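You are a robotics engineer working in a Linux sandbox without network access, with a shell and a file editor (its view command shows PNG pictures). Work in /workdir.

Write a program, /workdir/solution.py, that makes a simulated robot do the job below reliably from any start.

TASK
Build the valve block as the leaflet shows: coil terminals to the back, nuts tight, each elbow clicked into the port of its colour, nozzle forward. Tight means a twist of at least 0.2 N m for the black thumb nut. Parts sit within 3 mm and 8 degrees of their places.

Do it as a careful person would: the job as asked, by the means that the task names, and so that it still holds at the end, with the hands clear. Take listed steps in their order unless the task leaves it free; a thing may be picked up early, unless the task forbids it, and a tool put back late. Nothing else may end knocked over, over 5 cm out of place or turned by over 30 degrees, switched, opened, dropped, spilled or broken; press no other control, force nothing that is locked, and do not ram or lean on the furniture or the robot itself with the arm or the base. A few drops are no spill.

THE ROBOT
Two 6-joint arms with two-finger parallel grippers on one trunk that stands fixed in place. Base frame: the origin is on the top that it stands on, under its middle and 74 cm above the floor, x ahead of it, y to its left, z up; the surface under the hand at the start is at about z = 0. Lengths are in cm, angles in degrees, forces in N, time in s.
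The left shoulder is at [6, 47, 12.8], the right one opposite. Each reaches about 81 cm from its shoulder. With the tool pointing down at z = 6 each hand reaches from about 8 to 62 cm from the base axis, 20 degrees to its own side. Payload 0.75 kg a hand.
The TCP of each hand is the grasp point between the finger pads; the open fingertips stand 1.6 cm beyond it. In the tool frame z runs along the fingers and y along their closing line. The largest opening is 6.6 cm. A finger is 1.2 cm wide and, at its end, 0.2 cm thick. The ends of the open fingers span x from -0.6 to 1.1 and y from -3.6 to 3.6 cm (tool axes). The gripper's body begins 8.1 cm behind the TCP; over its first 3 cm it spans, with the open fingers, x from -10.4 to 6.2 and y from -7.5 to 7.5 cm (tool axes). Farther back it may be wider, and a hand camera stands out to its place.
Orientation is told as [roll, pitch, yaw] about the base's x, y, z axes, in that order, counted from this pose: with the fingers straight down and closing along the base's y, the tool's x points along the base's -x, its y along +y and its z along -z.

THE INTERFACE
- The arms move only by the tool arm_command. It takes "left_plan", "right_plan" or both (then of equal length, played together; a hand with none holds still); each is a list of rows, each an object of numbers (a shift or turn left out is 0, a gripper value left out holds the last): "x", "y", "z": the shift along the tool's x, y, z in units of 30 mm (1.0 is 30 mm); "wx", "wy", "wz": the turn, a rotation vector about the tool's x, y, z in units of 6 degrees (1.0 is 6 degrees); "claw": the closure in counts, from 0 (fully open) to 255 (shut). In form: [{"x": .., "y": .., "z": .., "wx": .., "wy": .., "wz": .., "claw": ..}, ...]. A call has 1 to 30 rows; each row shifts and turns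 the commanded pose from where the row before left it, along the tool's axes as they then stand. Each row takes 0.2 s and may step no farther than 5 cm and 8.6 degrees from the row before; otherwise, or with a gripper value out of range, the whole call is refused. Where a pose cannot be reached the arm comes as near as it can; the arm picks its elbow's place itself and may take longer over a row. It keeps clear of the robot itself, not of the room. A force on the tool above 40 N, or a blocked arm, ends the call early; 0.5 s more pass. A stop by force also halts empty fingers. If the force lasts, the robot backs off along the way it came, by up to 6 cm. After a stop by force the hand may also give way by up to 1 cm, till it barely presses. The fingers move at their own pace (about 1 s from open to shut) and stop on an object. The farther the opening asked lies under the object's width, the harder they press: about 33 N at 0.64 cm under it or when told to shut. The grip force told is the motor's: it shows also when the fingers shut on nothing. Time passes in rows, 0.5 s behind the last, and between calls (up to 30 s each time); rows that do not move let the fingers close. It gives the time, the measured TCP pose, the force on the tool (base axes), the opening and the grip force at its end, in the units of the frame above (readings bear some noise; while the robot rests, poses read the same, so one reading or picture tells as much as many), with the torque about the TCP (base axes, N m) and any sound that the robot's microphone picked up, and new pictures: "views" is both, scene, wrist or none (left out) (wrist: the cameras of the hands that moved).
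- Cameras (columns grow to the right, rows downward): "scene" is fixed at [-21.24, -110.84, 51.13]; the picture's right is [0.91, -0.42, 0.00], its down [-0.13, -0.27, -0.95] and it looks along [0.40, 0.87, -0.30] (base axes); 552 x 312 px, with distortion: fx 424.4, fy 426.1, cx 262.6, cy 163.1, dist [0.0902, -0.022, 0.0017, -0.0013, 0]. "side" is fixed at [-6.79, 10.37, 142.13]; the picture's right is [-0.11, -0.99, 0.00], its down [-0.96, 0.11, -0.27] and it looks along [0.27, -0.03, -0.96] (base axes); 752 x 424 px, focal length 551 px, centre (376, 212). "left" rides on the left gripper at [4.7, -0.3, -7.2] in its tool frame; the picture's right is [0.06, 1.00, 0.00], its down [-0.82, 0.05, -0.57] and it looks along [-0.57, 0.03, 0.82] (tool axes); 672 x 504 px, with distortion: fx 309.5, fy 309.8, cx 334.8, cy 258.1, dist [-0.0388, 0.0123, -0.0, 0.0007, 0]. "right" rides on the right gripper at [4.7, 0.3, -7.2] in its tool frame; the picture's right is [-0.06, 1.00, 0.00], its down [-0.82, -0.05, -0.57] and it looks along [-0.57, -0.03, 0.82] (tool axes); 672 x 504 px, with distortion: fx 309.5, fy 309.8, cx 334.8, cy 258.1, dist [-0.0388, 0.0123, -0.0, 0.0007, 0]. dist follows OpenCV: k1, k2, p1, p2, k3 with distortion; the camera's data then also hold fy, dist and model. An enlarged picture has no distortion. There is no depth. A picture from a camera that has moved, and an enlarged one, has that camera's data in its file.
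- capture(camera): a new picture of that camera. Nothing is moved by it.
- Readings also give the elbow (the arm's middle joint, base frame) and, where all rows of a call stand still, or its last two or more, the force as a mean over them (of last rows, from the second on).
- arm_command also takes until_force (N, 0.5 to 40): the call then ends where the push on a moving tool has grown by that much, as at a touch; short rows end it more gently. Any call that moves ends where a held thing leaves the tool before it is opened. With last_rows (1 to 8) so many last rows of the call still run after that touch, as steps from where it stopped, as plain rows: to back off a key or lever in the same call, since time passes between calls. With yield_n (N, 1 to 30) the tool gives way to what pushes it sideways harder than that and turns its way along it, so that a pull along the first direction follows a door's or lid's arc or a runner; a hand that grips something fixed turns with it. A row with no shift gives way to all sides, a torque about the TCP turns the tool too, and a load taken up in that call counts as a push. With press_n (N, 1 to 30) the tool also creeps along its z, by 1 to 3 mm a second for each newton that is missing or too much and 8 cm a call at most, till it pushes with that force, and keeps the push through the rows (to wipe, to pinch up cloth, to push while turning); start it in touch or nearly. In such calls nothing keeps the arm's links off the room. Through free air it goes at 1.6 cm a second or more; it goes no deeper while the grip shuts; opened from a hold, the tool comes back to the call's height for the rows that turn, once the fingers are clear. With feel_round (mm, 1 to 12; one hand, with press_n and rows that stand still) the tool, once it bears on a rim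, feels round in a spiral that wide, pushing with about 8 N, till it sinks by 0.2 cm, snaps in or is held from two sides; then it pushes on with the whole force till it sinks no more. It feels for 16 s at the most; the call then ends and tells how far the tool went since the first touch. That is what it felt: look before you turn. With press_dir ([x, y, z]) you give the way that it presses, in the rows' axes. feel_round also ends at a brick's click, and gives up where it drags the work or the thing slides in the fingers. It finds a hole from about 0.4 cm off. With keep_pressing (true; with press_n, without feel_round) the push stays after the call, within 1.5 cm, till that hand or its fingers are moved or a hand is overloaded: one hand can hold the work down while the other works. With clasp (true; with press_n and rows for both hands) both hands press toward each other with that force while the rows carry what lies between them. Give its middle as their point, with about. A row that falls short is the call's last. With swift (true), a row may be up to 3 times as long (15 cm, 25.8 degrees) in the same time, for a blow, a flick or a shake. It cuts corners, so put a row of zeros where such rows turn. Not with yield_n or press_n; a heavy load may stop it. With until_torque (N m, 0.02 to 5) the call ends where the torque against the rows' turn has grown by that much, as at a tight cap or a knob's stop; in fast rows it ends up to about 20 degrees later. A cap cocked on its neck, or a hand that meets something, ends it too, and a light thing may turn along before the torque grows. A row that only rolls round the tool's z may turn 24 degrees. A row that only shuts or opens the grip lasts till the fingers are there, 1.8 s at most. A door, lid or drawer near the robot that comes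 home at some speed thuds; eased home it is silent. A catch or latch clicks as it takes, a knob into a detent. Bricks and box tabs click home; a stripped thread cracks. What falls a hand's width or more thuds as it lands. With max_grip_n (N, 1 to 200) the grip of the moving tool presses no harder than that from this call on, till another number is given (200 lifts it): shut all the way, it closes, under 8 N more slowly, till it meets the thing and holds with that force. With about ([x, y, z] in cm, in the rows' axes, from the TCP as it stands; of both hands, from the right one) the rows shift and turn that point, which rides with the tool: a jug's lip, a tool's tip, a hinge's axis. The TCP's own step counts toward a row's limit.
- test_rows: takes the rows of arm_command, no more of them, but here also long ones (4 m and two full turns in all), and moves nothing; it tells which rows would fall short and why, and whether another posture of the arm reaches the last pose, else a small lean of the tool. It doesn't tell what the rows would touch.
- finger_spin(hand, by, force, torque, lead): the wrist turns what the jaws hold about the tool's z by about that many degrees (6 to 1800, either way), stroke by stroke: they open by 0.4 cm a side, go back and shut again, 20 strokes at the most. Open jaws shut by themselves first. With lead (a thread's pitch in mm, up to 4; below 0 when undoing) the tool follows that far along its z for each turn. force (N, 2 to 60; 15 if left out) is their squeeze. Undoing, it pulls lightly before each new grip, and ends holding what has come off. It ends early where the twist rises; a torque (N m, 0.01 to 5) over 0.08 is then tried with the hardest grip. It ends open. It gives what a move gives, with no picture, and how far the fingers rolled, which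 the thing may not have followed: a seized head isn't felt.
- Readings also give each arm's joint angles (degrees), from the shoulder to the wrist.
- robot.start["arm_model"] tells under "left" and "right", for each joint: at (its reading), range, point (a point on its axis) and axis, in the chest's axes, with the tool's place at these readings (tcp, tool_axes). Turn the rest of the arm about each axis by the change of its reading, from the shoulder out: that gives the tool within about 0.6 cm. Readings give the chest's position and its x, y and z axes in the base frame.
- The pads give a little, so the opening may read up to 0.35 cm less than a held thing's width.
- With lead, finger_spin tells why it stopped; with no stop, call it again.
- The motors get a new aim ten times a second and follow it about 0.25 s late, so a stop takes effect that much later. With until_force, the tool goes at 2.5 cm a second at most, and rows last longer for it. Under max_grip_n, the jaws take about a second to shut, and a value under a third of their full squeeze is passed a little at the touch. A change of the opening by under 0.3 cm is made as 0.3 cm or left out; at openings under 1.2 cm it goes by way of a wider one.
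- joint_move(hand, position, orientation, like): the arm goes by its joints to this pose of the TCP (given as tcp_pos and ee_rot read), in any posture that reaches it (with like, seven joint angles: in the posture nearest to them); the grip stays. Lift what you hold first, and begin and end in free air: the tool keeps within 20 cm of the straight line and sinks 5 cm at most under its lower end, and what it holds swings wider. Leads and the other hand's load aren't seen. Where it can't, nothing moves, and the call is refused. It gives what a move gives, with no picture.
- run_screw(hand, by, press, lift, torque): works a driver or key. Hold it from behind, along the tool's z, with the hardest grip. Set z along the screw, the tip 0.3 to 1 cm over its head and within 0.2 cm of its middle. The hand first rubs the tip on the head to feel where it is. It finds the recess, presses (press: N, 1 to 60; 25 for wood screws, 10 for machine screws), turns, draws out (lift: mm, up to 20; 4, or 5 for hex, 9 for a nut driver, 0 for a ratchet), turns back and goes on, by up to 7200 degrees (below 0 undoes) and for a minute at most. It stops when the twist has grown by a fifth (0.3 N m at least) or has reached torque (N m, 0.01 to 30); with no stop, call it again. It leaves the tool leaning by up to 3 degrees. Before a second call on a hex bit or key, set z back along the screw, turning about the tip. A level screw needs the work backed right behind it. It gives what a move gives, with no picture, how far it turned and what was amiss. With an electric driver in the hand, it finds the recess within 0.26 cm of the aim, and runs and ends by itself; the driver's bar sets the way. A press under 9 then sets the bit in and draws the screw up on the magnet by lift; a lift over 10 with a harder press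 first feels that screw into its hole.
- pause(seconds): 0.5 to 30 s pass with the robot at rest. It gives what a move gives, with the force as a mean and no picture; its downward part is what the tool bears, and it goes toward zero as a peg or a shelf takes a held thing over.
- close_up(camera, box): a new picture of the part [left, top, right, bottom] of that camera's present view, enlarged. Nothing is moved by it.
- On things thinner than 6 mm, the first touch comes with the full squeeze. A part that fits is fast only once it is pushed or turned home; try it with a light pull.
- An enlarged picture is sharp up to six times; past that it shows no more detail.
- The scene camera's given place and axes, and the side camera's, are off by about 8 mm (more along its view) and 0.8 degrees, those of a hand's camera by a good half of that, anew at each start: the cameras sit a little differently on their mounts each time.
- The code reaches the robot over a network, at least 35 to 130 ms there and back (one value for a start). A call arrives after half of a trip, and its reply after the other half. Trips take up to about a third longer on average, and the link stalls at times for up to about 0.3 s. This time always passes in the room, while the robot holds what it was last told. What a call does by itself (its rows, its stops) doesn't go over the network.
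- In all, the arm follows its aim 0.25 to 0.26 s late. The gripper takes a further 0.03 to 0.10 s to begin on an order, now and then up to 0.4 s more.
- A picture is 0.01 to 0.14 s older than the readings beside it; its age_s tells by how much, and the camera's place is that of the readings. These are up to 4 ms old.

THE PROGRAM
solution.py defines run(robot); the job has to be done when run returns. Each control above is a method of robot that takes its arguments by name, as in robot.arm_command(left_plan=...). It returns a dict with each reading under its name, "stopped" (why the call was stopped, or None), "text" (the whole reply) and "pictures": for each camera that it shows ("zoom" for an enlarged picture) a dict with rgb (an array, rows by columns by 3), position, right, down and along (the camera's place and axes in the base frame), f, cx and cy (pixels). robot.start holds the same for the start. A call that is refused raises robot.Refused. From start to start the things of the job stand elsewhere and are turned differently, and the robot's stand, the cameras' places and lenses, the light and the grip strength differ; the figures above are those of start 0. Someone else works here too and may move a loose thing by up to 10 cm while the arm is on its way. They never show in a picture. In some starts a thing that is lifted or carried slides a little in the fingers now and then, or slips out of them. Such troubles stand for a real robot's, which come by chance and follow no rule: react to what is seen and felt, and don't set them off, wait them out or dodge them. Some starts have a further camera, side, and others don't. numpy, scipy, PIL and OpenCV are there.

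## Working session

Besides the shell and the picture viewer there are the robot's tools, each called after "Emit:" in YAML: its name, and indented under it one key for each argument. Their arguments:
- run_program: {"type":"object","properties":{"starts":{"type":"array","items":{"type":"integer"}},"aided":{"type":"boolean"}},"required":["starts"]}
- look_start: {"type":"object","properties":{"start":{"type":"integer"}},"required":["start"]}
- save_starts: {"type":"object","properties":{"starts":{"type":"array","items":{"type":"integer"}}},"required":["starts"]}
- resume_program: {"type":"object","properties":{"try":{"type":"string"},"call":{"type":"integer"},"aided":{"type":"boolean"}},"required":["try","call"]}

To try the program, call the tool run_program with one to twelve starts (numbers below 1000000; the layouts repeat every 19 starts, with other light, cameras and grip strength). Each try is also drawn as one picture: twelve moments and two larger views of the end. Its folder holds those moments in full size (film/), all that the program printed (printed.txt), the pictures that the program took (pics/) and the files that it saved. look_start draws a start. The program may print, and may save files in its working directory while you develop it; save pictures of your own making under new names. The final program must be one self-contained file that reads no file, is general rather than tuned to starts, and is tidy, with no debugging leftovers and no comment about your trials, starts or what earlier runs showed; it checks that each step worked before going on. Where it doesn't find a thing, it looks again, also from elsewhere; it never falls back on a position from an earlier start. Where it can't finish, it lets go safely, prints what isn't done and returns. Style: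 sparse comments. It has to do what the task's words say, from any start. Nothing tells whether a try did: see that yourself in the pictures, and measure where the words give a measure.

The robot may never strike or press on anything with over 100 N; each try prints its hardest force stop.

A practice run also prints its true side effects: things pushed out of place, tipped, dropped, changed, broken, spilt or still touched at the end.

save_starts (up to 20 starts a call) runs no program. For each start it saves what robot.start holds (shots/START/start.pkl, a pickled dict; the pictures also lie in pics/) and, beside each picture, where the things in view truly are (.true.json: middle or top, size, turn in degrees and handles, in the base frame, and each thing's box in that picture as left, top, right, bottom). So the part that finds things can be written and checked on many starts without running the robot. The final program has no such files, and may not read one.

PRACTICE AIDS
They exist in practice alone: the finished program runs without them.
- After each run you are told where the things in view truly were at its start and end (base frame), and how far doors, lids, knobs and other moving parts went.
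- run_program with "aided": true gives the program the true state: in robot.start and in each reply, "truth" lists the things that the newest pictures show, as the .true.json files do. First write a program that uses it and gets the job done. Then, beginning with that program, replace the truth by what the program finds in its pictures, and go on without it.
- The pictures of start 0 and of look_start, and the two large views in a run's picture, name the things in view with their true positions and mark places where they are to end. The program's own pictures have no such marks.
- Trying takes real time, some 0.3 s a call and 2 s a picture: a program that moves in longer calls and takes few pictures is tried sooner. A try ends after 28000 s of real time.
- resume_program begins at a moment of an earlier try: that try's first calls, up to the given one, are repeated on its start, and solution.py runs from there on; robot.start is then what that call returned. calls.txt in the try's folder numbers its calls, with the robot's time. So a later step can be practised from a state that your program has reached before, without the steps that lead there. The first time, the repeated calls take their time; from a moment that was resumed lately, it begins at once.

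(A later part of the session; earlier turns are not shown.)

View /tmp/a.png

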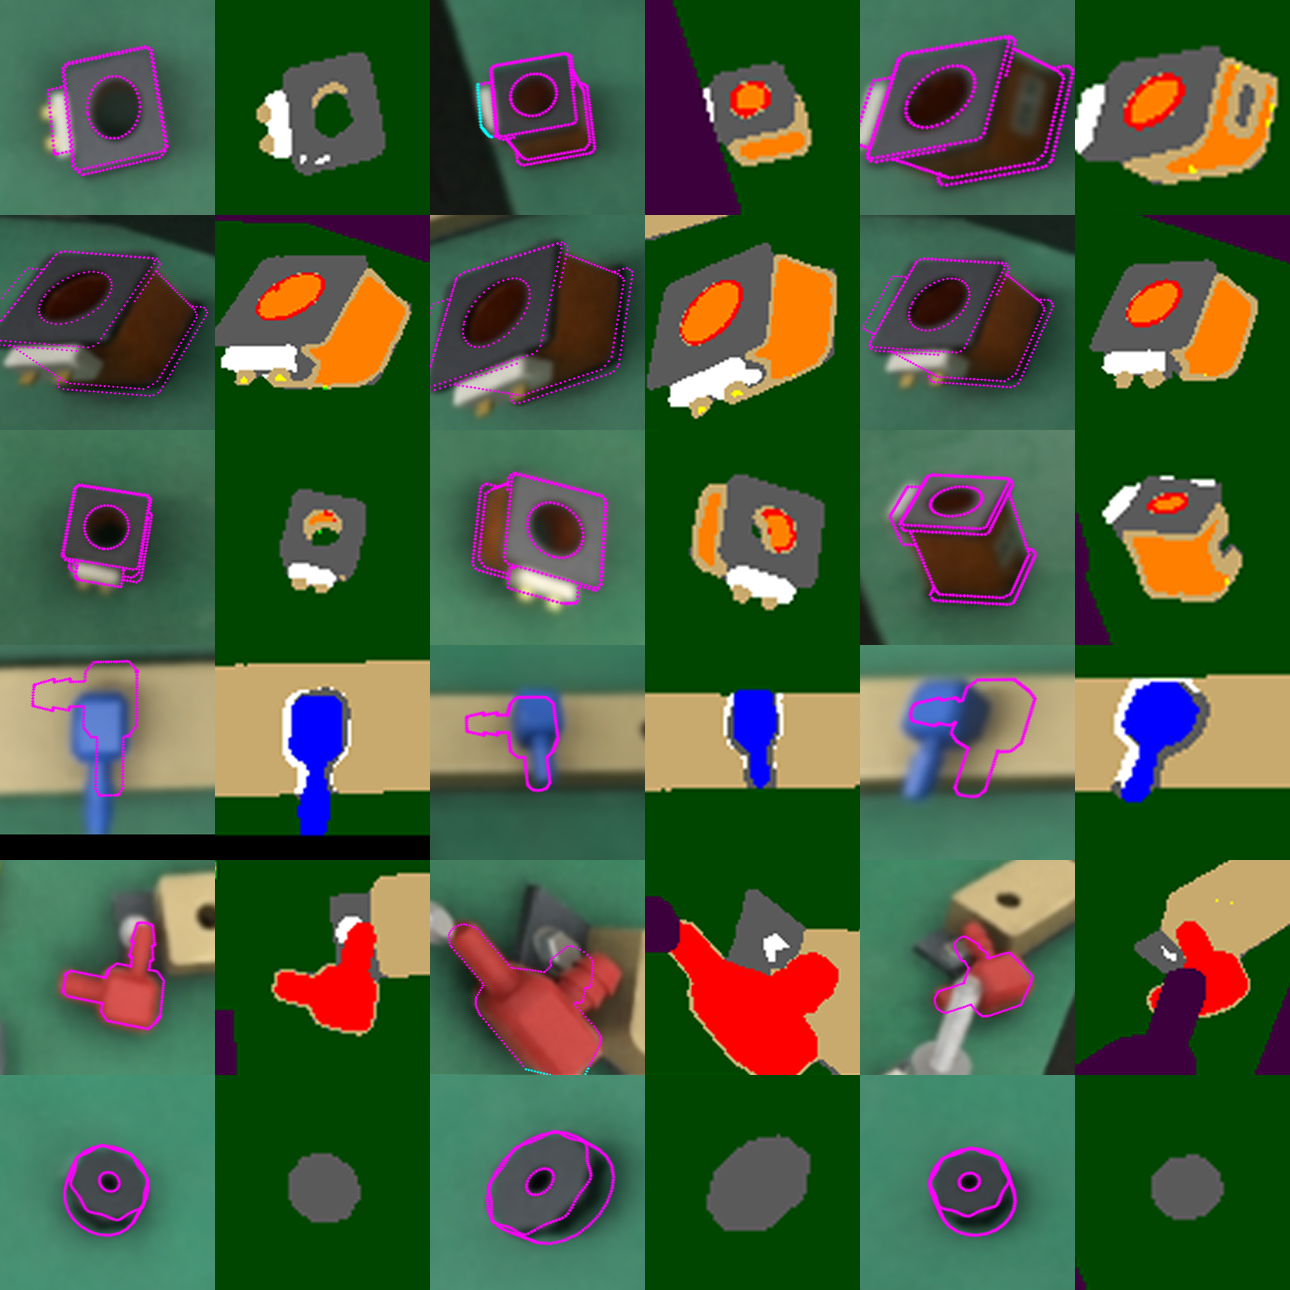

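```bash
cd /workdir/dev; ls -la; wc -l *.py; cat mk.sh; cat a_geo.py b_shape.py
```

```text
total 97072
drwxr-xr-x 2 agent agent     4096 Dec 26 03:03 .
drwxr-xr-x 7 agent agent     4096 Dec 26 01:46 ..
-rw-r--r-- 1 agent agent     3771 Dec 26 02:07 a_geo.py
-rw-r--r-- 1 agent agent     7138 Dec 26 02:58 b2_things.py
-rw-r--r-- 1 agent agent     3540 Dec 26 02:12 b_shape.py
-rw-r--r-- 1 agent agent 49959680 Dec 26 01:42 ba1.pkl
-rw-r--r-- 1 agent agent     2768 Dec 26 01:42 ba1.py
-rw-r--r-- 1 agent agent 48938543 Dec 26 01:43 ba2.pkl
-rw-r--r-- 1 agent agent     3440 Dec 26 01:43 ba2.py
-rw-r--r-- 1 agent agent     2050 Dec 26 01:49 ba3.py
-rw-r--r-- 1 agent agent     4118 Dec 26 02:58 c2_find.py
-rw-r--r-- 1 agent agent     9298 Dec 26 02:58 c_view.py
-rw-r--r-- 1 agent agent    16904 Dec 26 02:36 cal.pkl
-rw-r--r-- 1 agent agent     1209 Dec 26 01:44 cal1.py
-rw-r--r-- 1 agent agent     2204 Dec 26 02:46 d2_ground.py
-rw-r--r-- 1 agent agent     9804 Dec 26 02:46 d_arm.py
-rw-r--r-- 1 agent agent      925 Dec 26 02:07 dbg.py
-rw-r--r-- 1 agent agent     3111 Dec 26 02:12 dims.py
-rw-r--r-- 1 agent agent     2308 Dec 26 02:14 dims2.py
-rw-r--r-- 1 agent agent      937 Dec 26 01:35 e1.py
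-rw-r--r-- 1 agent agent     1017 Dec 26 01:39 e2.py
-rw-r--r-- 1 agent agent     2280 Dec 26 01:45 e3.py
-rw-r--r-- 1 agent agent     2707 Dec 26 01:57 e4.py
-rw-r--r-- 1 agent agent     4091 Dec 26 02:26 e_data.py
-rw-r--r-- 1 agent agent     1232 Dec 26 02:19 e_probe.py
-rw-r--r-- 1 agent agent     4965 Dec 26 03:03 f_bench.py
-rw-r--r-- 1 agent agent   113931 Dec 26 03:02 found.pkl
-rw-r--r-- 1 agent agent     3070 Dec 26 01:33 kin.py
-rwxr-xr-x 1 agent agent      184 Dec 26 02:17 mk.sh
-rw-r--r-- 1 agent agent     1436 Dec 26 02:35 off.py
-rw-r--r-- 1 agent agent   161288 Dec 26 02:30 sight.pkl
-rw-r--r-- 1 agent agent     1331 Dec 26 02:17 spy.py
-rw-r--r-- 1 agent agent      677 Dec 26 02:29 t1.py
-rw-r--r-- 1 agent agent      552 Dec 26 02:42 t10.py
-rw-r--r-- 1 agent agent      846 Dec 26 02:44 t11.py
-rw-r--r-- 1 agent agent     1442 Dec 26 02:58 t12.py
-rw-r--r-- 1 agent agent      589 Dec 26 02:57 t13.py
-rw-r--r-- 1 agent agent      728 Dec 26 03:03 t14.py
-rw-r--r-- 1 agent agent     1071 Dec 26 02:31 t2.py
-rw-r--r-- 1 agent agent      979 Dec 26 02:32 t3.py
-rw-r--r-- 1 agent agent     1133 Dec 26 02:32 t4.py
-rw-r--r-- 1 agent agent      755 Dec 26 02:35 t5.py
-rw-r--r-- 1 agent agent      572 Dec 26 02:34 t6.py
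-rw-r--r-- 1 agent agent      938 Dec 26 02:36 t7.py
-rw-r--r-- 1 agent agent      536 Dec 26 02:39 t8.py
-rw-r--r-- 1 agent agent     1635 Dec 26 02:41 t9.py
-rw-r--r-- 1 agent agent     2513 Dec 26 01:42 vis0.py
  130 a_geo.py
  124 b2_things.py
   82 b_shape.py
   50 ba1.py
   57 ba2.py
   32 ba3.py
   74 c2_find.py
  175 c_view.py
   20 cal1.py
   45 d2_ground.py
  188 d_arm.py
   16 dbg.py
   42 dims.py
   30 dims2.py
   15 e1.py
   19 e2.py
   41 e3.py
   51 e4.py
   79 e_data.py
   22 e_probe.py
   94 f_bench.py
   64 kin.py
   28 off.py
   25 spy.py
   13 t1.py
   14 t10.py
   13 t11.py
   17 t12.py
   10 t13.py
   11 t14.py
   17 t2.py
   21 t3.py
   23 t4.py
   17 t5.py
   12 t6.py
   16 t7.py
    8 t8.py
   25 t9.py
   43 vis0.py
 1763 total
#!/bin/bash
cd /workdir/dev; cat a_geo.py b_shape.py b2_things.py c_view.py d_arm.py d2_ground.py "$@" spy.py > ../solution.py; cd ..; python3 -c "import solution"; rm -rf __pycache__
"""Builds the air valve block with the two wrist cameras. Lengths are in cm, angles in degrees."""
import itertools

import cv2
import numpy as np
from scipy.optimize import least_squares
from scipy.spatial import ConvexHull
from scipy.spatial.transform import Rotation

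DOWN = np.diag([-1.0, 1.0, -1.0])


class Trouble(Exception):
    pass


# ---------------------------------------------------------------- geometry

def turn(axis, deg):
    a = np.radians(np.asarray(deg, float))
    i, j = (axis + 1) % 3, (axis + 2) % 3
    R = np.zeros(a.shape + (3, 3))
    R[..., axis, axis] = 1
    R[..., i, i] = R[..., j, j] = np.cos(a)
    R[..., j, i], R[..., i, j] = np.sin(a), -np.sin(a)
    return R


def rx(deg):
    return turn(0, deg)


def ry(deg):
    return turn(1, deg)


def rz(deg):
    return turn(2, deg)


def rot(vec):
    return cv2.Rodrigues(np.radians(np.asarray(vec, float)))[0]


def rotvec(R):
    return np.degrees(Rotation.from_matrix(R).as_rotvec())


def frame(p=(0, 0, 0), R=np.eye(3)):
    p = np.asarray(p, float)
    T = np.zeros(np.broadcast_shapes(p.shape[:-1], R.shape[:-2]) + (4, 4))
    T[..., :3, :3], T[..., :3, 3], T[..., 3, 3] = R, p, 1
    return T


def inv(T):
    R = np.swapaxes(T[..., :3, :3], -1, -2)
    return frame(-np.einsum('...ij,...j->...i', R, T[..., :3, 3]), R)


def at(T, P):
    return np.asarray(P, float) @ T[:3, :3].T + T[:3, 3]


def twist(d):
    return frame(d[:3], rot(d[3:6]))


def offset(A, B):
    D = inv(A) @ B
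    return np.r_[D[:3, 3], rotvec(D[:3, :3])]


def raised(T, dz):
    return frame((0, 0, dz)) @ T


def heading(v):
    return np.degrees(np.arctan2(v[..., 1], v[..., 0]))


def wrap(deg):
    return (deg + 180) % 360 - 180


def norm(v):
    return np.linalg.norm(v, axis=-1)


def tool(p, yaw=0.0, pitch=0.0, roll=0.0):
    return frame(p, rz(yaw) @ ry(pitch) @ rx(roll) @ DOWN)


def between(A, B, t):
    return frame(A[:3, 3] + t * (B[:3, 3] - A[:3, 3]), A[:3, :3] @ rot(t * offset(A, B)[3:]))


class Chain:
    """Waist, shoulder, elbow and a three-axis wrist."""

    def __init__(self, model, chest):
        pts = np.array(model['point']) + chest
        self.shoulder = pts[1]
        upper = pts[3] - pts[1]
        self.links = norm(upper), norm(pts[5] - pts[3]), norm(model['tcp'] + np.array(chest) - pts[5])
        self.crook = np.degrees(np.arctan2(norm(upper[:2]), upper[2])) - model['at'][1]
        self.limits = np.array(model['range'])[[0, 1, 3, 4, 5, 6]]

    def points(self, q):
        base = rz(q[..., 0])
        fore = base @ ry(q[..., 1] + q[..., 2])
        elbow = self.shoulder + self.links[0] * (base @ ry(q[..., 1] + self.crook))[..., 2]
        return elbow, elbow + self.links[1] * fore[..., 2], fore @ rz(q[..., 3]) @ ry(q[..., 4]) @ rz(q[..., 5])

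    def fk(self, q):
        _, wrist, R = self.points(np.asarray(q, float))
        return frame(wrist + self.links[2] * R[..., 2], R)

    def ik(self, T):
        """Joint angles, and by how much the wrist lies inside the arm's reach."""
        a, b, c = self.links
        w = T[..., :3, 3] - c * T[..., :3, 2] - self.shoulder
        d = np.minimum(norm(w), a + b - 1e-6)
        bend = np.degrees(np.arccos(np.clip((d * d - a * a - b * b) / (2 * a * b), -1, 1)))
        upper = np.degrees(np.arctan2(norm(w[..., :2]), w[..., 2])
                           - np.arccos(np.clip((d * d + a * a - b * b) / (2 * a * d), -1, 1)))
        W = np.swapaxes(rz(heading(w)) @ ry(upper + bend), -1, -2) @ T[..., :3, :3]
        wrist = np.degrees([np.arctan2(W[..., 1, 2], W[..., 0, 2]), np.arccos(np.clip(W[..., 2, 2], -1, 1)),
                            np.arctan2(W[..., 2, 1], -W[..., 2, 0])])
        return np.stack([heading(w), upper - self.crook, bend + self.crook, *wrist], -1), a + b - norm(w)


# ---------------------------------------------------------------- shapes

# How the logarithm of the colour changes on crossing an edge inward.
INK = {name: np.array(v) / max(norm(np.array(v, float)), 1) for name, v in dict(
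    any=(0, 0, 0), dark=(-1, -1, -1), light=(1, 1, 1), grey=(2, -1, 0), orange=(1, 0, -1),
    red=(2, -1, -1), yellow=(1, 1, -2), green=(-1, 2, -1), blue=(-1, -1, 2)).items()}


class Solid:
    """A convex body."""

    def __init__(self, points, ink='any'):
        hull = ConvexHull(points)
        self.points, self.ink = hull.points[hull.vertices], ink
        self.planes = np.unique(hull.equations.round(4), axis=0)

    def hides(self, eye, P, grow, far=1):
        gap = -(self.planes[:, :3] @ eye + self.planes[:, 3] - grow)
        rate = (P - eye) @ self.planes[:, :3].T
        t = gap / np.where(np.abs(rate) < 1e-9, 1e-9, rate)
        return np.where(rate < 0, t, 0).max(1) < np.where(rate >= 0, t, far).min(1).clip(max=far)

    def outline(self, eye):
        rays = self.points - eye
        ahead, across, _ = np.linalg.svd(rays.mean(0)[None])[2]
        flat = np.c_[rays @ across, rays @ np.cross(across, ahead)] / (rays @ ahead)[:, None]
        flat[:, 0] *= np.sign(ahead @ rays[0])
        return self.points[cv2.convexHull((flat * 500).astype(np.float32), returnPoints=False)[:, 0]]


def loop(centre, radius, n=32):
    return centre + np.reshape(radius, (-1, 1)) * rz(np.arange(n) * 360 / n)[..., 0]


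def oblong(x, y, z, cut=0.0):
    corners = [(x[1], y[1] - cut), (x[1] - cut, y[1]), (x[0] + cut, y[1]), (x[0], y[1] - cut),
               (x[0], y[0] + cut), (x[0] + cut, y[0]), (x[1] - cut, y[0]), (x[1], y[0] + cut)]
    return np.c_[corners, np.full(8, z)][::1 if cut else 2]


def lathe(profile, ink='any', T=np.eye(4)):
    return Solid(at(T, np.vstack([loop((0, 0, z), r, 24) for r, z in profile])), ink)


def box(x, y, z, ink='any', cut=0.0, bevel=0.0):
    inner = np.add(x, (bevel, -bevel)), np.add(y, (bevel, -bevel))
    return Solid(np.vstack([oblong(*inner, h, max(cut - bevel, 0)) for h in z]
                           + [oblong(x, y, h, cut) for h in (z[0] + bevel, z[1] - bevel)]), ink)


def along(polygon, step):
    """Points and directions along a closed polygon."""
    side = np.roll(polygon, -1, 0) - polygon
    length = norm(side)
    ends = np.cumsum(length)
    s = np.arange(step / 2, ends[-1], step)
    i = np.searchsorted(ends, s)
    direction = side[i] / length[i, None]
    return polygon[i] + (s - ends[i] + length[i])[:, None] * direction, direction


class Shape:
    """Convex solids, and marks: polygons that run anticlockwise round the normal of their face."""

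    def __init__(self, solids, marks=(), step=0.12):
        self.solids, self.marks, self.step = solids, marks, step

    def edges(self, eye):
        """Points of the outlines and marks that are seen from the eye, their directions and inks."""
        lines = [(solid.outline(eye), solid.ink, solid) for solid in self.solids]
        lines += [(P, ink, None) for P, ink in self.marks if np.cross(P[1] - P[0], P[2] - P[1]) @ (eye - P[0]) > 0]
        out = []
        for polygon, ink, own in lines:
            P, D = along(polygon, self.step)
            seen = np.ones(len(P), bool)
            for solid in self.solids:
                if solid is not own:
                    seen &= ~solid.hides(eye, P, -0.02, 9 if own and solid.ink == ink else 1)
            out.append(np.c_[P, D, np.tile(INK[ink], (len(P), 1))][seen])
        return np.hsplit(np.vstack(out), 3)
```

```bash
cd /workdir/dev; cat b2_things.py c_view.py
```

```text
# ---------------------------------------------------------------- the things on the bench

TOP, PORT_X, TUBE_X, ROW, STUDS = 3.0, -2.45, 0.856, (6, 2, -2, -6), (9.6, -9.6)
COLOURS = 'red', 'yellow', 'green', 'blue'
TIP, WIDE = 1.6, 6.62  # the fingertips' place along the tool, and their widest opening


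def block_shape(ports):
    solids = [lathe([(0.736, 0), (0.736, 2.64), (0.68, 2.7)], 'yellow', frame((TUBE_X, y, TOP))) for y in ROW]
    for y in STUDS:
        solids += [lathe(profile, 'any', frame((TUBE_X, y, 0)))
                   for profile in ([(0.7, TOP), (0.7, 5.8)], [(0.3, 5.8), (0.3, 8.3), (0.22, 8.4)])]
    marks = [(loop((PORT_X, y, TOP), r), ink) for y, colour in zip(ROW, ports)
             for r, ink in ((1.041, colour), (0.565, 'any'))]
    return Shape(solids, marks, 0.2)


BLOCK_BULK = [box((-5.1, 4), (-13.8, 13.8), (0, 1)), box((-4.8, 3.8), (-12.3, 12.3), (0, 1.9)),
              box((-3.9, 3.2), (-11.7, 11.7), (0, TOP)), box((3, 5.4), (-0.7, 0.7), (0, 2.3))]
RACK_BULK = [box((-1.55, 1.55), (-8.25, 8.25), (0, 1.8)), box((-1.5, 1.5), (-9.9, 9.9), (0, 0.9))]
TENT = [box((z / 2.8 - 0.9, 18.9 - z / 2.8), (-21.2, 21.2), (0, z + 1.5)) for z in np.arange(0, 26, 1.5)]
MAST = [lathe([(r, 0), (r, z)], T=frame((x, 0, 0)))
        for x, r, z in ((0, 4.9, 7.5), (0, 3.3, 12), (-0.7, 2.2, 18), (-3.2, 2.2, 27), (-7.5, 3.5, 60))]
FEET = [lathe([(r, 0), (r, z)]) for r, z in ((11.5, 2), (8, 10), (5.5, 25))] + [box((-21, -5), (-7, 7), (0, 7))]
HOLES = np.array([(0, y, 1.8) for y in (6.6, 2.2, -2.2, -6.6)])


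class Kind:
    """What a part looks like, how it can lie and where it can be pinched."""

    def __init__(self, name, count, shape, patches, rests=((rz(0), 0),), pinches=(), twins=(rz(0),), turns=range(0, 360, 15)):
        self.name, self.count, self.shape, self.patches, self.turns = name, count, shape, patches, turns
        self.points = np.vstack([P for P, _ in patches] + [solid.points for solid in shape.solids])
        self.middle = (self.points.min(0) + self.points.max(0)) / 2
        self.radius = norm(self.points - self.middle).max()
        self.spread = np.ptp(patches[-1][0], axis=0).max() / 4
        self.rests = [(self.resting(R), odd) for R, odd in rests]
        self.height = at(self.rests[0][0], self.points)[:, 2].max()
        self.pinches, self.twins = pinches, frame(self.middle, np.array(twins)) @ frame(-self.middle)

    def resting(self, R):
        T = frame(R=R) @ frame(-self.middle)
        return raised(T, -at(T, self.points)[:, 2].min())


def plunger_kind():
    body = lathe([(0.51, 0.3), (0.51, 2.62), (0.435, 2.7)])
    tip, top = lathe([(0.36, 0), (0.36, 0.2)], 'dark'), loop((0, 0, 2.7), 0.435)
    return Kind('plunger', 4, Shape([body, tip], [(top, 'grey')], 0.05), [(body.points, ''), (top, 'light')], [(rz(0), 0)],
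                [((0, 0, 2.1), rz(a), 1.02, 0) for a in range(0, 180, 15)], turns=[0])


def coil_kind():
    flanges = [box((-1.4, 1.4), (-1.4, 1.4), z, 'dark', 0.14, 0.05) for z in ((0, 0.2), (2.6, 2.8))]
    body = box((-1.28, 1.28), (-1.28, 1.28), (0.2, 2.6), 'orange', 0.22)
    terminal = box((1.3, 1.9), (-0.8, 0.8), (1.7, 2.7), 'light')
    marks = [(P * (1, s, s) + (0, 0, 1.4), ink) for s in (1, -1)
             for P, ink in ((loop((0, 0, 1.4), 0.795), 'dark'), (oblong((-1.35, 1.35), (-1.35, 1.35), 1.4, 0.1), 'light'))]
    patches = [(body.points, 'orange red wood dark light'), (terminal.points, 'light wood yellow')]
    patches += [(flange.points, 'dark orange red') for flange in flanges]
    return Kind('coil', 4, Shape(flanges + [body, terminal], marks), patches, [(rz(0), 0)],
                [((0, 0, 2.3), rz(0), 2.8, 0), ((0.25, 0, 2.2), rz(90), 3.3, 2)])


def bar_kind():
    body = box((-1.1, 1.1), (-10.8, 10.8), (0, 0.9), 'any', 0.25, 0.04)
    top = oblong((-1.06, 1.06), (-10.76, 10.76), 0.9, 0.25)
    marks = [(loop((0, y, 0.9), 0.355 if y in STUDS else 0.5), 'dark') for y in STUDS + ROW]
    return Kind('bar', 1, Shape([body], marks + [(top, 'grey')], 0.15), [(body.points, ''), (top, 'light dark')], [(rz(0), 0)],
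                [((0, y, 0.65), rz(90), 2.2, abs(y) / 3) for y in (0, 3, -3, 6, -6)], [rz(0), rz(180)], range(0, 180, 3))


def nut_kind():
    body = lathe([(1.36, 0), (1.36, 1.5)], 'dark')
    rim = loop((0, 0, 1.5), 1.385 - 0.13 * np.abs(np.sin(np.arange(96) * np.pi / 12)) ** 1.4, 96)
    return Kind('nut', 2, Shape([body], [(rim, 'grey'), (loop((0, 0, 1.5), 0.355), 'dark')], 0.08), [(body.points, 'dark')],
                [(rz(0), 0)], [((0, 0, 0.85), rz(a + 22.5), 2.6, 0) for a in range(0, 180, 45)],
                rz(np.arange(0, 360, 15)), range(0, 45, 15))


def elbow_kind(colour):
    nozzle = frame((0, 0, 1.1), ry(-90))
    solids = [box((-0.8, 0.8), (-0.8, 0.8), (0, 1.9), colour, 0.25, 0.25), lathe([(0.29, -1.4), (0.4, -1.25), (0.4, 0.1)], colour)]
    solids += [lathe(profile, colour, nozzle) for profile in (
        [(0.32, 0.7), (0.32, 1.4)], [(0.41, 1.3), (0.32, 1.8)], [(0.41, 1.8), (0.275, 2.4)])]
    return Kind(colour + ' elbow', 1, Shape(solids, step=0.08), [(solid.points, colour) for solid in solids[::-1]],
                [(rx(90), 0), (rx(-90), 0), (ry(90), 0.08), (rx(180), 0.12)],
                [((0, 0, 1), rz(0), 1.6, 0), ((-0.8, 0, 1.1), rz(90), 3.2, 0.5), ((0, 0, 0.25), rx(90), 3.3, 1)])


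def rack_shape(pitch, bore, top):
    holes = [(loop((0, k * pitch, top), bore), 'dark') for k in (-1.5, -0.5, 0.5, 1.5)]
    return Shape([], holes + [(oblong((-1.52, 1.52), (-1.5 * pitch - 1.68, 1.5 * pitch + 1.68), top), 'any')])


PLUNGER, COIL, BAR, NUT = plunger_kind(), coil_kind(), bar_kind(), nut_kind()
ELBOW_RACK, PLUNGER_RACK = rack_shape(4.4, 0.43, 1.8), rack_shape(4.2, 0.56, 1.4)
RACK = Kind('rack', 2, ELBOW_RACK, [(RACK_BULK[0].points, ''), (ELBOW_RACK.marks[-1][0], 'wood')], turns=range(-90, 90, 5))
ELBOWS = {colour: elbow_kind(colour) for colour in COLOURS}


def fingers(opening):
    return [Solid(np.vstack([oblong((-0.2, 0.82), (0, 0.16), TIP), oblong((-1.83, 1.74), (0.445, 2.2), -3.05)])
                  * (1, s, 1) + (0, s * opening / 2, 0), 'dark') for s in (1, -1)]


def finger_roots(opening):
    return [Solid(np.vstack([oblong((-1.9, 1.8), (0.4, 2.3), -3), oblong((-2.6, 2.6), (0.5, 5.5), -4.2),
                             oblong((-2.6, 3.4), (0.5, 5.5), -7)]) * (1, s, 1) + (0, s * opening / 2, 0))
            for s in (1, -1)]


def hand_points(opening):
    """Points on the fingers, and on the rest of the hand."""
    half = opening / 2
    tips = [(x, s * (half + y), TIP - d) for s in (1, -1) for d in (0, 0.5, 1, 1.7, 2.6, 3.6, 4.6)
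            for x in np.linspace(-0.22 - 0.35 * d, 0.8 + 0.2 * d, 3) for y in (0.1 * d, 0.16 + 0.42 * d)]
    body = [(x, s * (half + y), -5) for s in (1, -1) for x in (-2.4, 0.4, 3.3) for y in (0.5, 2.2, 4)]
    body += [(x, y, -8.1) for x in (-2.2, 2.2) for y in np.linspace(-7.5, 7.5, 9)]
    body += [(x, y, z) for y in (-2.4, -0.8, 0.8, 2.4) for x, z in (
        (4, -7.3), (5.5, -7.3), (6.3, -8.4), (-5, -10), (-8, -9.8), (-10.6, -9.4), (-11.4, -12.3))]
    return np.array(tips), np.vstack([body] + [loop((0, 0, z), 4.5, 10) for z in (-13, -18, -23)])


# ---------------------------------------------------------------- pictures

# Colours as logarithms of red and of blue over green, once the mat's has been brought to its own.
PALETTE = [('mat', -0.57, -0.25), ('mat', -0.76, -0.29), ('mat', -0.38, -0.16), ('dark', 0, 0), ('dark', -0.08, 0.05),
           ('wood', 0.14, -0.3), ('red', 0.55, -0.05), ('red', 1, -0.1), ('orange', 0.6, -0.75), ('orange', 0.95, -0.7),
           ('yellow', 0.2, -1.35), ('yellow', 0.1, -0.9), ('green', -0.85, -0.48), ('green', -0.58, -0.48),
           ('blue', -0.5, 0.45)]
LABELS = 'unseen', 'mat', 'dark', 'light', 'wood', 'orange', *COLOURS


def colour_table():
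    grid = np.stack(np.meshgrid(*[np.arange(-2, 2, 0.025)] * 2, indexing='ij'), -1)
    nearest = np.argmin([norm(grid - entry[1:]) for entry in PALETTE], 0)
    return np.array([LABELS.index(entry[0]) for entry in PALETTE], np.uint8)[nearest]


COLOUR_TABLE = colour_table()
EXACT = cv2.INTER_NEAREST | cv2.WARP_INVERSE_MAP


def among(labels, names):
    return np.isin(np.arange(len(LABELS)), [LABELS.index(name) for name in names.split()])[labels]


class View:
    """An undistorted picture, with the camera's pose and the solids that stand in its way."""

    def __init__(self, picture):
        rgb, self.f, self.centre = picture['rgb'], picture['f'], np.array([picture['cx'], picture['cy']])
        if 'dist' in picture:
            lens = [np.array([[self.f, 0, picture['cx']], [0, fy, picture['cy']], [0, 0, 1]])
                    for fy in (picture['fy'], self.f)]
            rgb = cv2.undistort(rgb, lens[0], np.array(picture['dist']), None, lens[1])
        self.rgb = cv2.GaussianBlur(rgb.astype(np.float32), (0, 0), 0.7)
        self.size, self.raw = np.array(rgb.shape[1::-1]), rgb
        self.pose = camera_pose(picture)
        self.screens = []
        logs = np.log(self.rgb + 6)
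        self.chroma = logs[..., ::2] - logs[..., 1:2]

    @property
    def eye(self):
        return self.pose[:3, 3]

    def pixels(self, P):
        P = at(inv(self.pose), P)
        return P[..., :2] / np.maximum(P[..., 2:], 1e-3) * self.f + self.centre

    def on_plane(self, uv, z):
        uv = (np.asarray(uv, float) - self.centre) / self.f
        ray = np.concatenate([uv, np.ones_like(uv[..., :1])], -1) @ self.pose[:3, :3].T
        return self.eye + ray * ((z - self.eye[2]) / np.minimum(ray[..., 2:], -1e-3))

    def read(self, image, P):
        u, v = np.moveaxis(np.clip(self.pixels(P) + 0.5, 0, self.size - 1).astype(int), -1, 0)
        return image[v, u]

    def shows(self, P, border=3):
        uv = self.pixels(P)
        seen = ((uv > border) & (uv < self.size - 1 - border)).all(-1)
        for T, solid in self.screens:
            seen[seen] = ~solid.hides(at(inv(T), self.eye), at(inv(T), P[seen]), 0.03)
        return seen

    def label(self, screens=()):
        """Names the colour of each pixel; hidden ones and those seen at a glancing angle stay unseen."""
        chroma, green = self.chroma[::4, ::4], self.rgb[::4, ::4, 1]
        mat = (chroma[..., 0] < -0.3) & (np.abs(chroma[..., 1] + 0.24) < 0.2) & (green > 40)
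        cast, light = (np.median(chroma[mat], 0) - PALETTE[0][1:], np.median(green[mat])) if mat.any() else (0, 130)
        i = np.clip((self.chroma - cast + 2) * 40 + 0.5, 0, 159).astype(int)
        self.labels = COLOUR_TABLE[i[..., 0], i[..., 1]]
        self.labels[among(self.labels, 'dark') & (self.rgb[..., 1] > 0.9 * light)] = LABELS.index('light')
        u, v = np.meshgrid(*[(np.arange(n, dtype=np.float32) - c) / self.f for n, c in zip(self.size, self.centre)])
        up = self.pose[2]
        self.labels[(u * up[0] + v * up[1] + up[2] > -0.4 * np.sqrt(u * u + v * v + 1)) | ~self.rgb.any(2)] = 0
        self.labels[self.silhouette(self.screens + list(screens))] = 0

    def silhouette(self, solids):
        mask = np.zeros(self.labels.shape, np.uint8)
        for T, solid in solids:
            P = at(inv(self.pose) @ T, solid.points)
            front, back = P[P[:, 2] > 0.5], P[P[:, 2] <= 0.5, None]
            if len(front):
                cuts = front + (back - front) * (front[:, 2:] - 0.5) / (front - back)[..., 2:]
                P = np.vstack([front, cuts.reshape(-1, 3)])
                cv2.fillConvexPoly(mask, cv2.convexHull(np.int32(P[:, :2] / P[:, 2:] * self.f + self.centre)), 1)
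        return cv2.dilate(mask, np.ones((5, 5))) > 0

    def homography(self, corner, cell):
        """From a level grid, with x down the rows and y along them, to the picture."""
        lens = np.array([[self.f, 0, self.centre[0]], [0, self.f, self.centre[1]], [0, 0, 1]])
        return lens @ inv(self.pose)[:3] @ np.array([[0, cell, corner[0]], [cell, 0, corner[1]], [0, 0, corner[2]], [0, 0, 1]])

    def flat(self, corner, cell, size):
        return cv2.warpPerspective(self.labels, self.homography(corner, cell), size[::-1], flags=EXACT)

    def find_edges(self, P, D, ink, reach):
        """For points on an edge: the best step in colour across it, within so many pixels."""
        uv = self.pixels(P)
        t = self.pixels(P + 0.01 * D) - uv
        t /= norm(t)[:, None] + 1e-12
        n = t[:, ::-1] * (-1, 1)
        s = np.arange(-int(reach) - 2, int(reach) + 2.1, 0.5)
        line = (uv[:, None] + s[:, None] * n[:, None]).astype(np.float32)
        colour = sum(cv2.remap(self.rgb, line + np.float32(k * t[:, None]), None, cv2.INTER_LINEAR,
                               borderMode=cv2.BORDER_REPLICATE) for k in (-1, 0, 1)) / 3
        step, s = norm(colour[:, 3:-1] - colour[:, 1:-3]), s[3:-3]
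        change = np.log((colour[:, :-6] + 15) / (colour[:, 6:] + 15))
        match = np.where(ink.any(1)[:, None], np.einsum('nsc,nc->ns', change, ink), norm(change))
        match *= (step[:, 1:-1] >= step[:, :-2]) & (step[:, 1:-1] >= step[:, 2:])
        i, k = np.argmax(match.clip(max=0.6) * np.exp(-(s / reach) ** 2), 1), np.arange(len(P))
        a, b, c = step[k, i], step[k, i + 1], step[k, i + 2]
        shift = s[i] + 0.25 * np.clip((a - c) / (a - 2 * b + c - 1e-9), -1, 1)
        return uv + shift[:, None] * n, n, np.clip((match[k, i] - 0.03) / 0.12, 0, 1)


def camera_pose(picture):
    axes = np.c_[picture['right'], picture['down'], picture['along']]
    return frame(picture['position'], Rotation.from_matrix(axes).as_matrix())


class Fit:
    """A shape's pose drawn onto the edges in pictures. It may move about the pivot by about `spread`."""

    def __init__(self, views, shape, pose, spread, reach, pivot=None):
        pivot = frame(pose[:3, 3]) if pivot is None else pivot
        local, prior, d = inv(pivot) @ pose, np.diag(1 / np.square(spread)), np.zeros(6)
        self.pose, self.score, self.count, self.info = pose, 0.0, 0, np.zeros((6, 6))
        for share in (1, 1, 0.7, 0.5, 0.3, 0.2, 0.1, 0):
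            matches = []
            for view in views:
                P, D, ink = shape.edges(at(inv(self.pose), view.eye))
                seen = view.shows(at(self.pose, P))
                if seen.sum() > 5:
                    P, D = P[seen], D[seen] @ self.pose[:3, :3].T
                    scale = view.f / norm(at(self.pose, P.mean(0)) - view.eye)
                    span = max(2.0, share * reach * scale)
                    matches.append((view, P, span, *view.find_edges(at(self.pose, P), D, ink[seen], span)))
            if not matches:
                return
            for _ in range(3):
                J, error, weight, span = np.hsplit(np.vstack([self.rows(pivot, d, *m) for m in matches]), (6, 7, 8))
                trust = weight / (1 + (error / (0.25 * span)) ** 2) * (2 / span) ** 0.5
                self.info = J.T @ (J * trust)
                d = d - np.linalg.solve(self.info + prior, (J.T @ (trust * error))[:, 0] + prior @ d)
                self.pose = pivot @ twist(d) @ local
        self.count, self.score, self.moved = len(error), np.mean(weight / (1 + (error / 0.8) ** 4)), d

    def rows(self, pivot, d, view, P, span, found, normal, weight):
        X = at(self.pose, P)
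        uv = view.pixels(X)
        slope = np.c_[normal * view.f, -((uv - view.centre) * normal).sum(1)] / at(inv(view.pose), X)[:, 2:]
        slope = slope @ view.pose[:3, :3].T @ pivot[:3, :3]
        spin = np.radians(np.cross(at(inv(pivot), X) - d[:3], slope))
        return np.c_[slope, spin, ((uv - found) * normal).sum(1), weight, np.full(len(P), span)]


def weighting(info, floor):
    """The matrix that scales a pose's misfit by how sure the fit was; it is never surer than `floor`."""
    return np.linalg.cholesky(np.linalg.inv(np.linalg.inv(info + 1e-3 * np.eye(6)) + np.diag(np.square(floor)))).T


def find_rings(view):
    """The colours and centres of what looks like the ring round a port."""
    vivid = (norm(view.chroma) > 0.3) & (view.rgb.max(2) > 50)
    _, _, stats, centres = cv2.connectedComponentsWithStats(vivid.astype(np.uint8))
    rings = []
    for p in view.on_plane(centres[stats[:, 4] > 40], TOP):
        band, rim = loop(p, 0.8), loop(p, 1.35)
        if view.shows(band).all() and view.read(vivid, band).mean() > 0.8 and view.read(vivid, rim).mean() < 0.2:
            hue = heading(np.median(view.read(view.chroma, band), 0))
            rings.append((COLOURS[np.argmin(np.abs(wrap(hue - np.array([-5, -80, -155, 125]))))], p))
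    return rings
```

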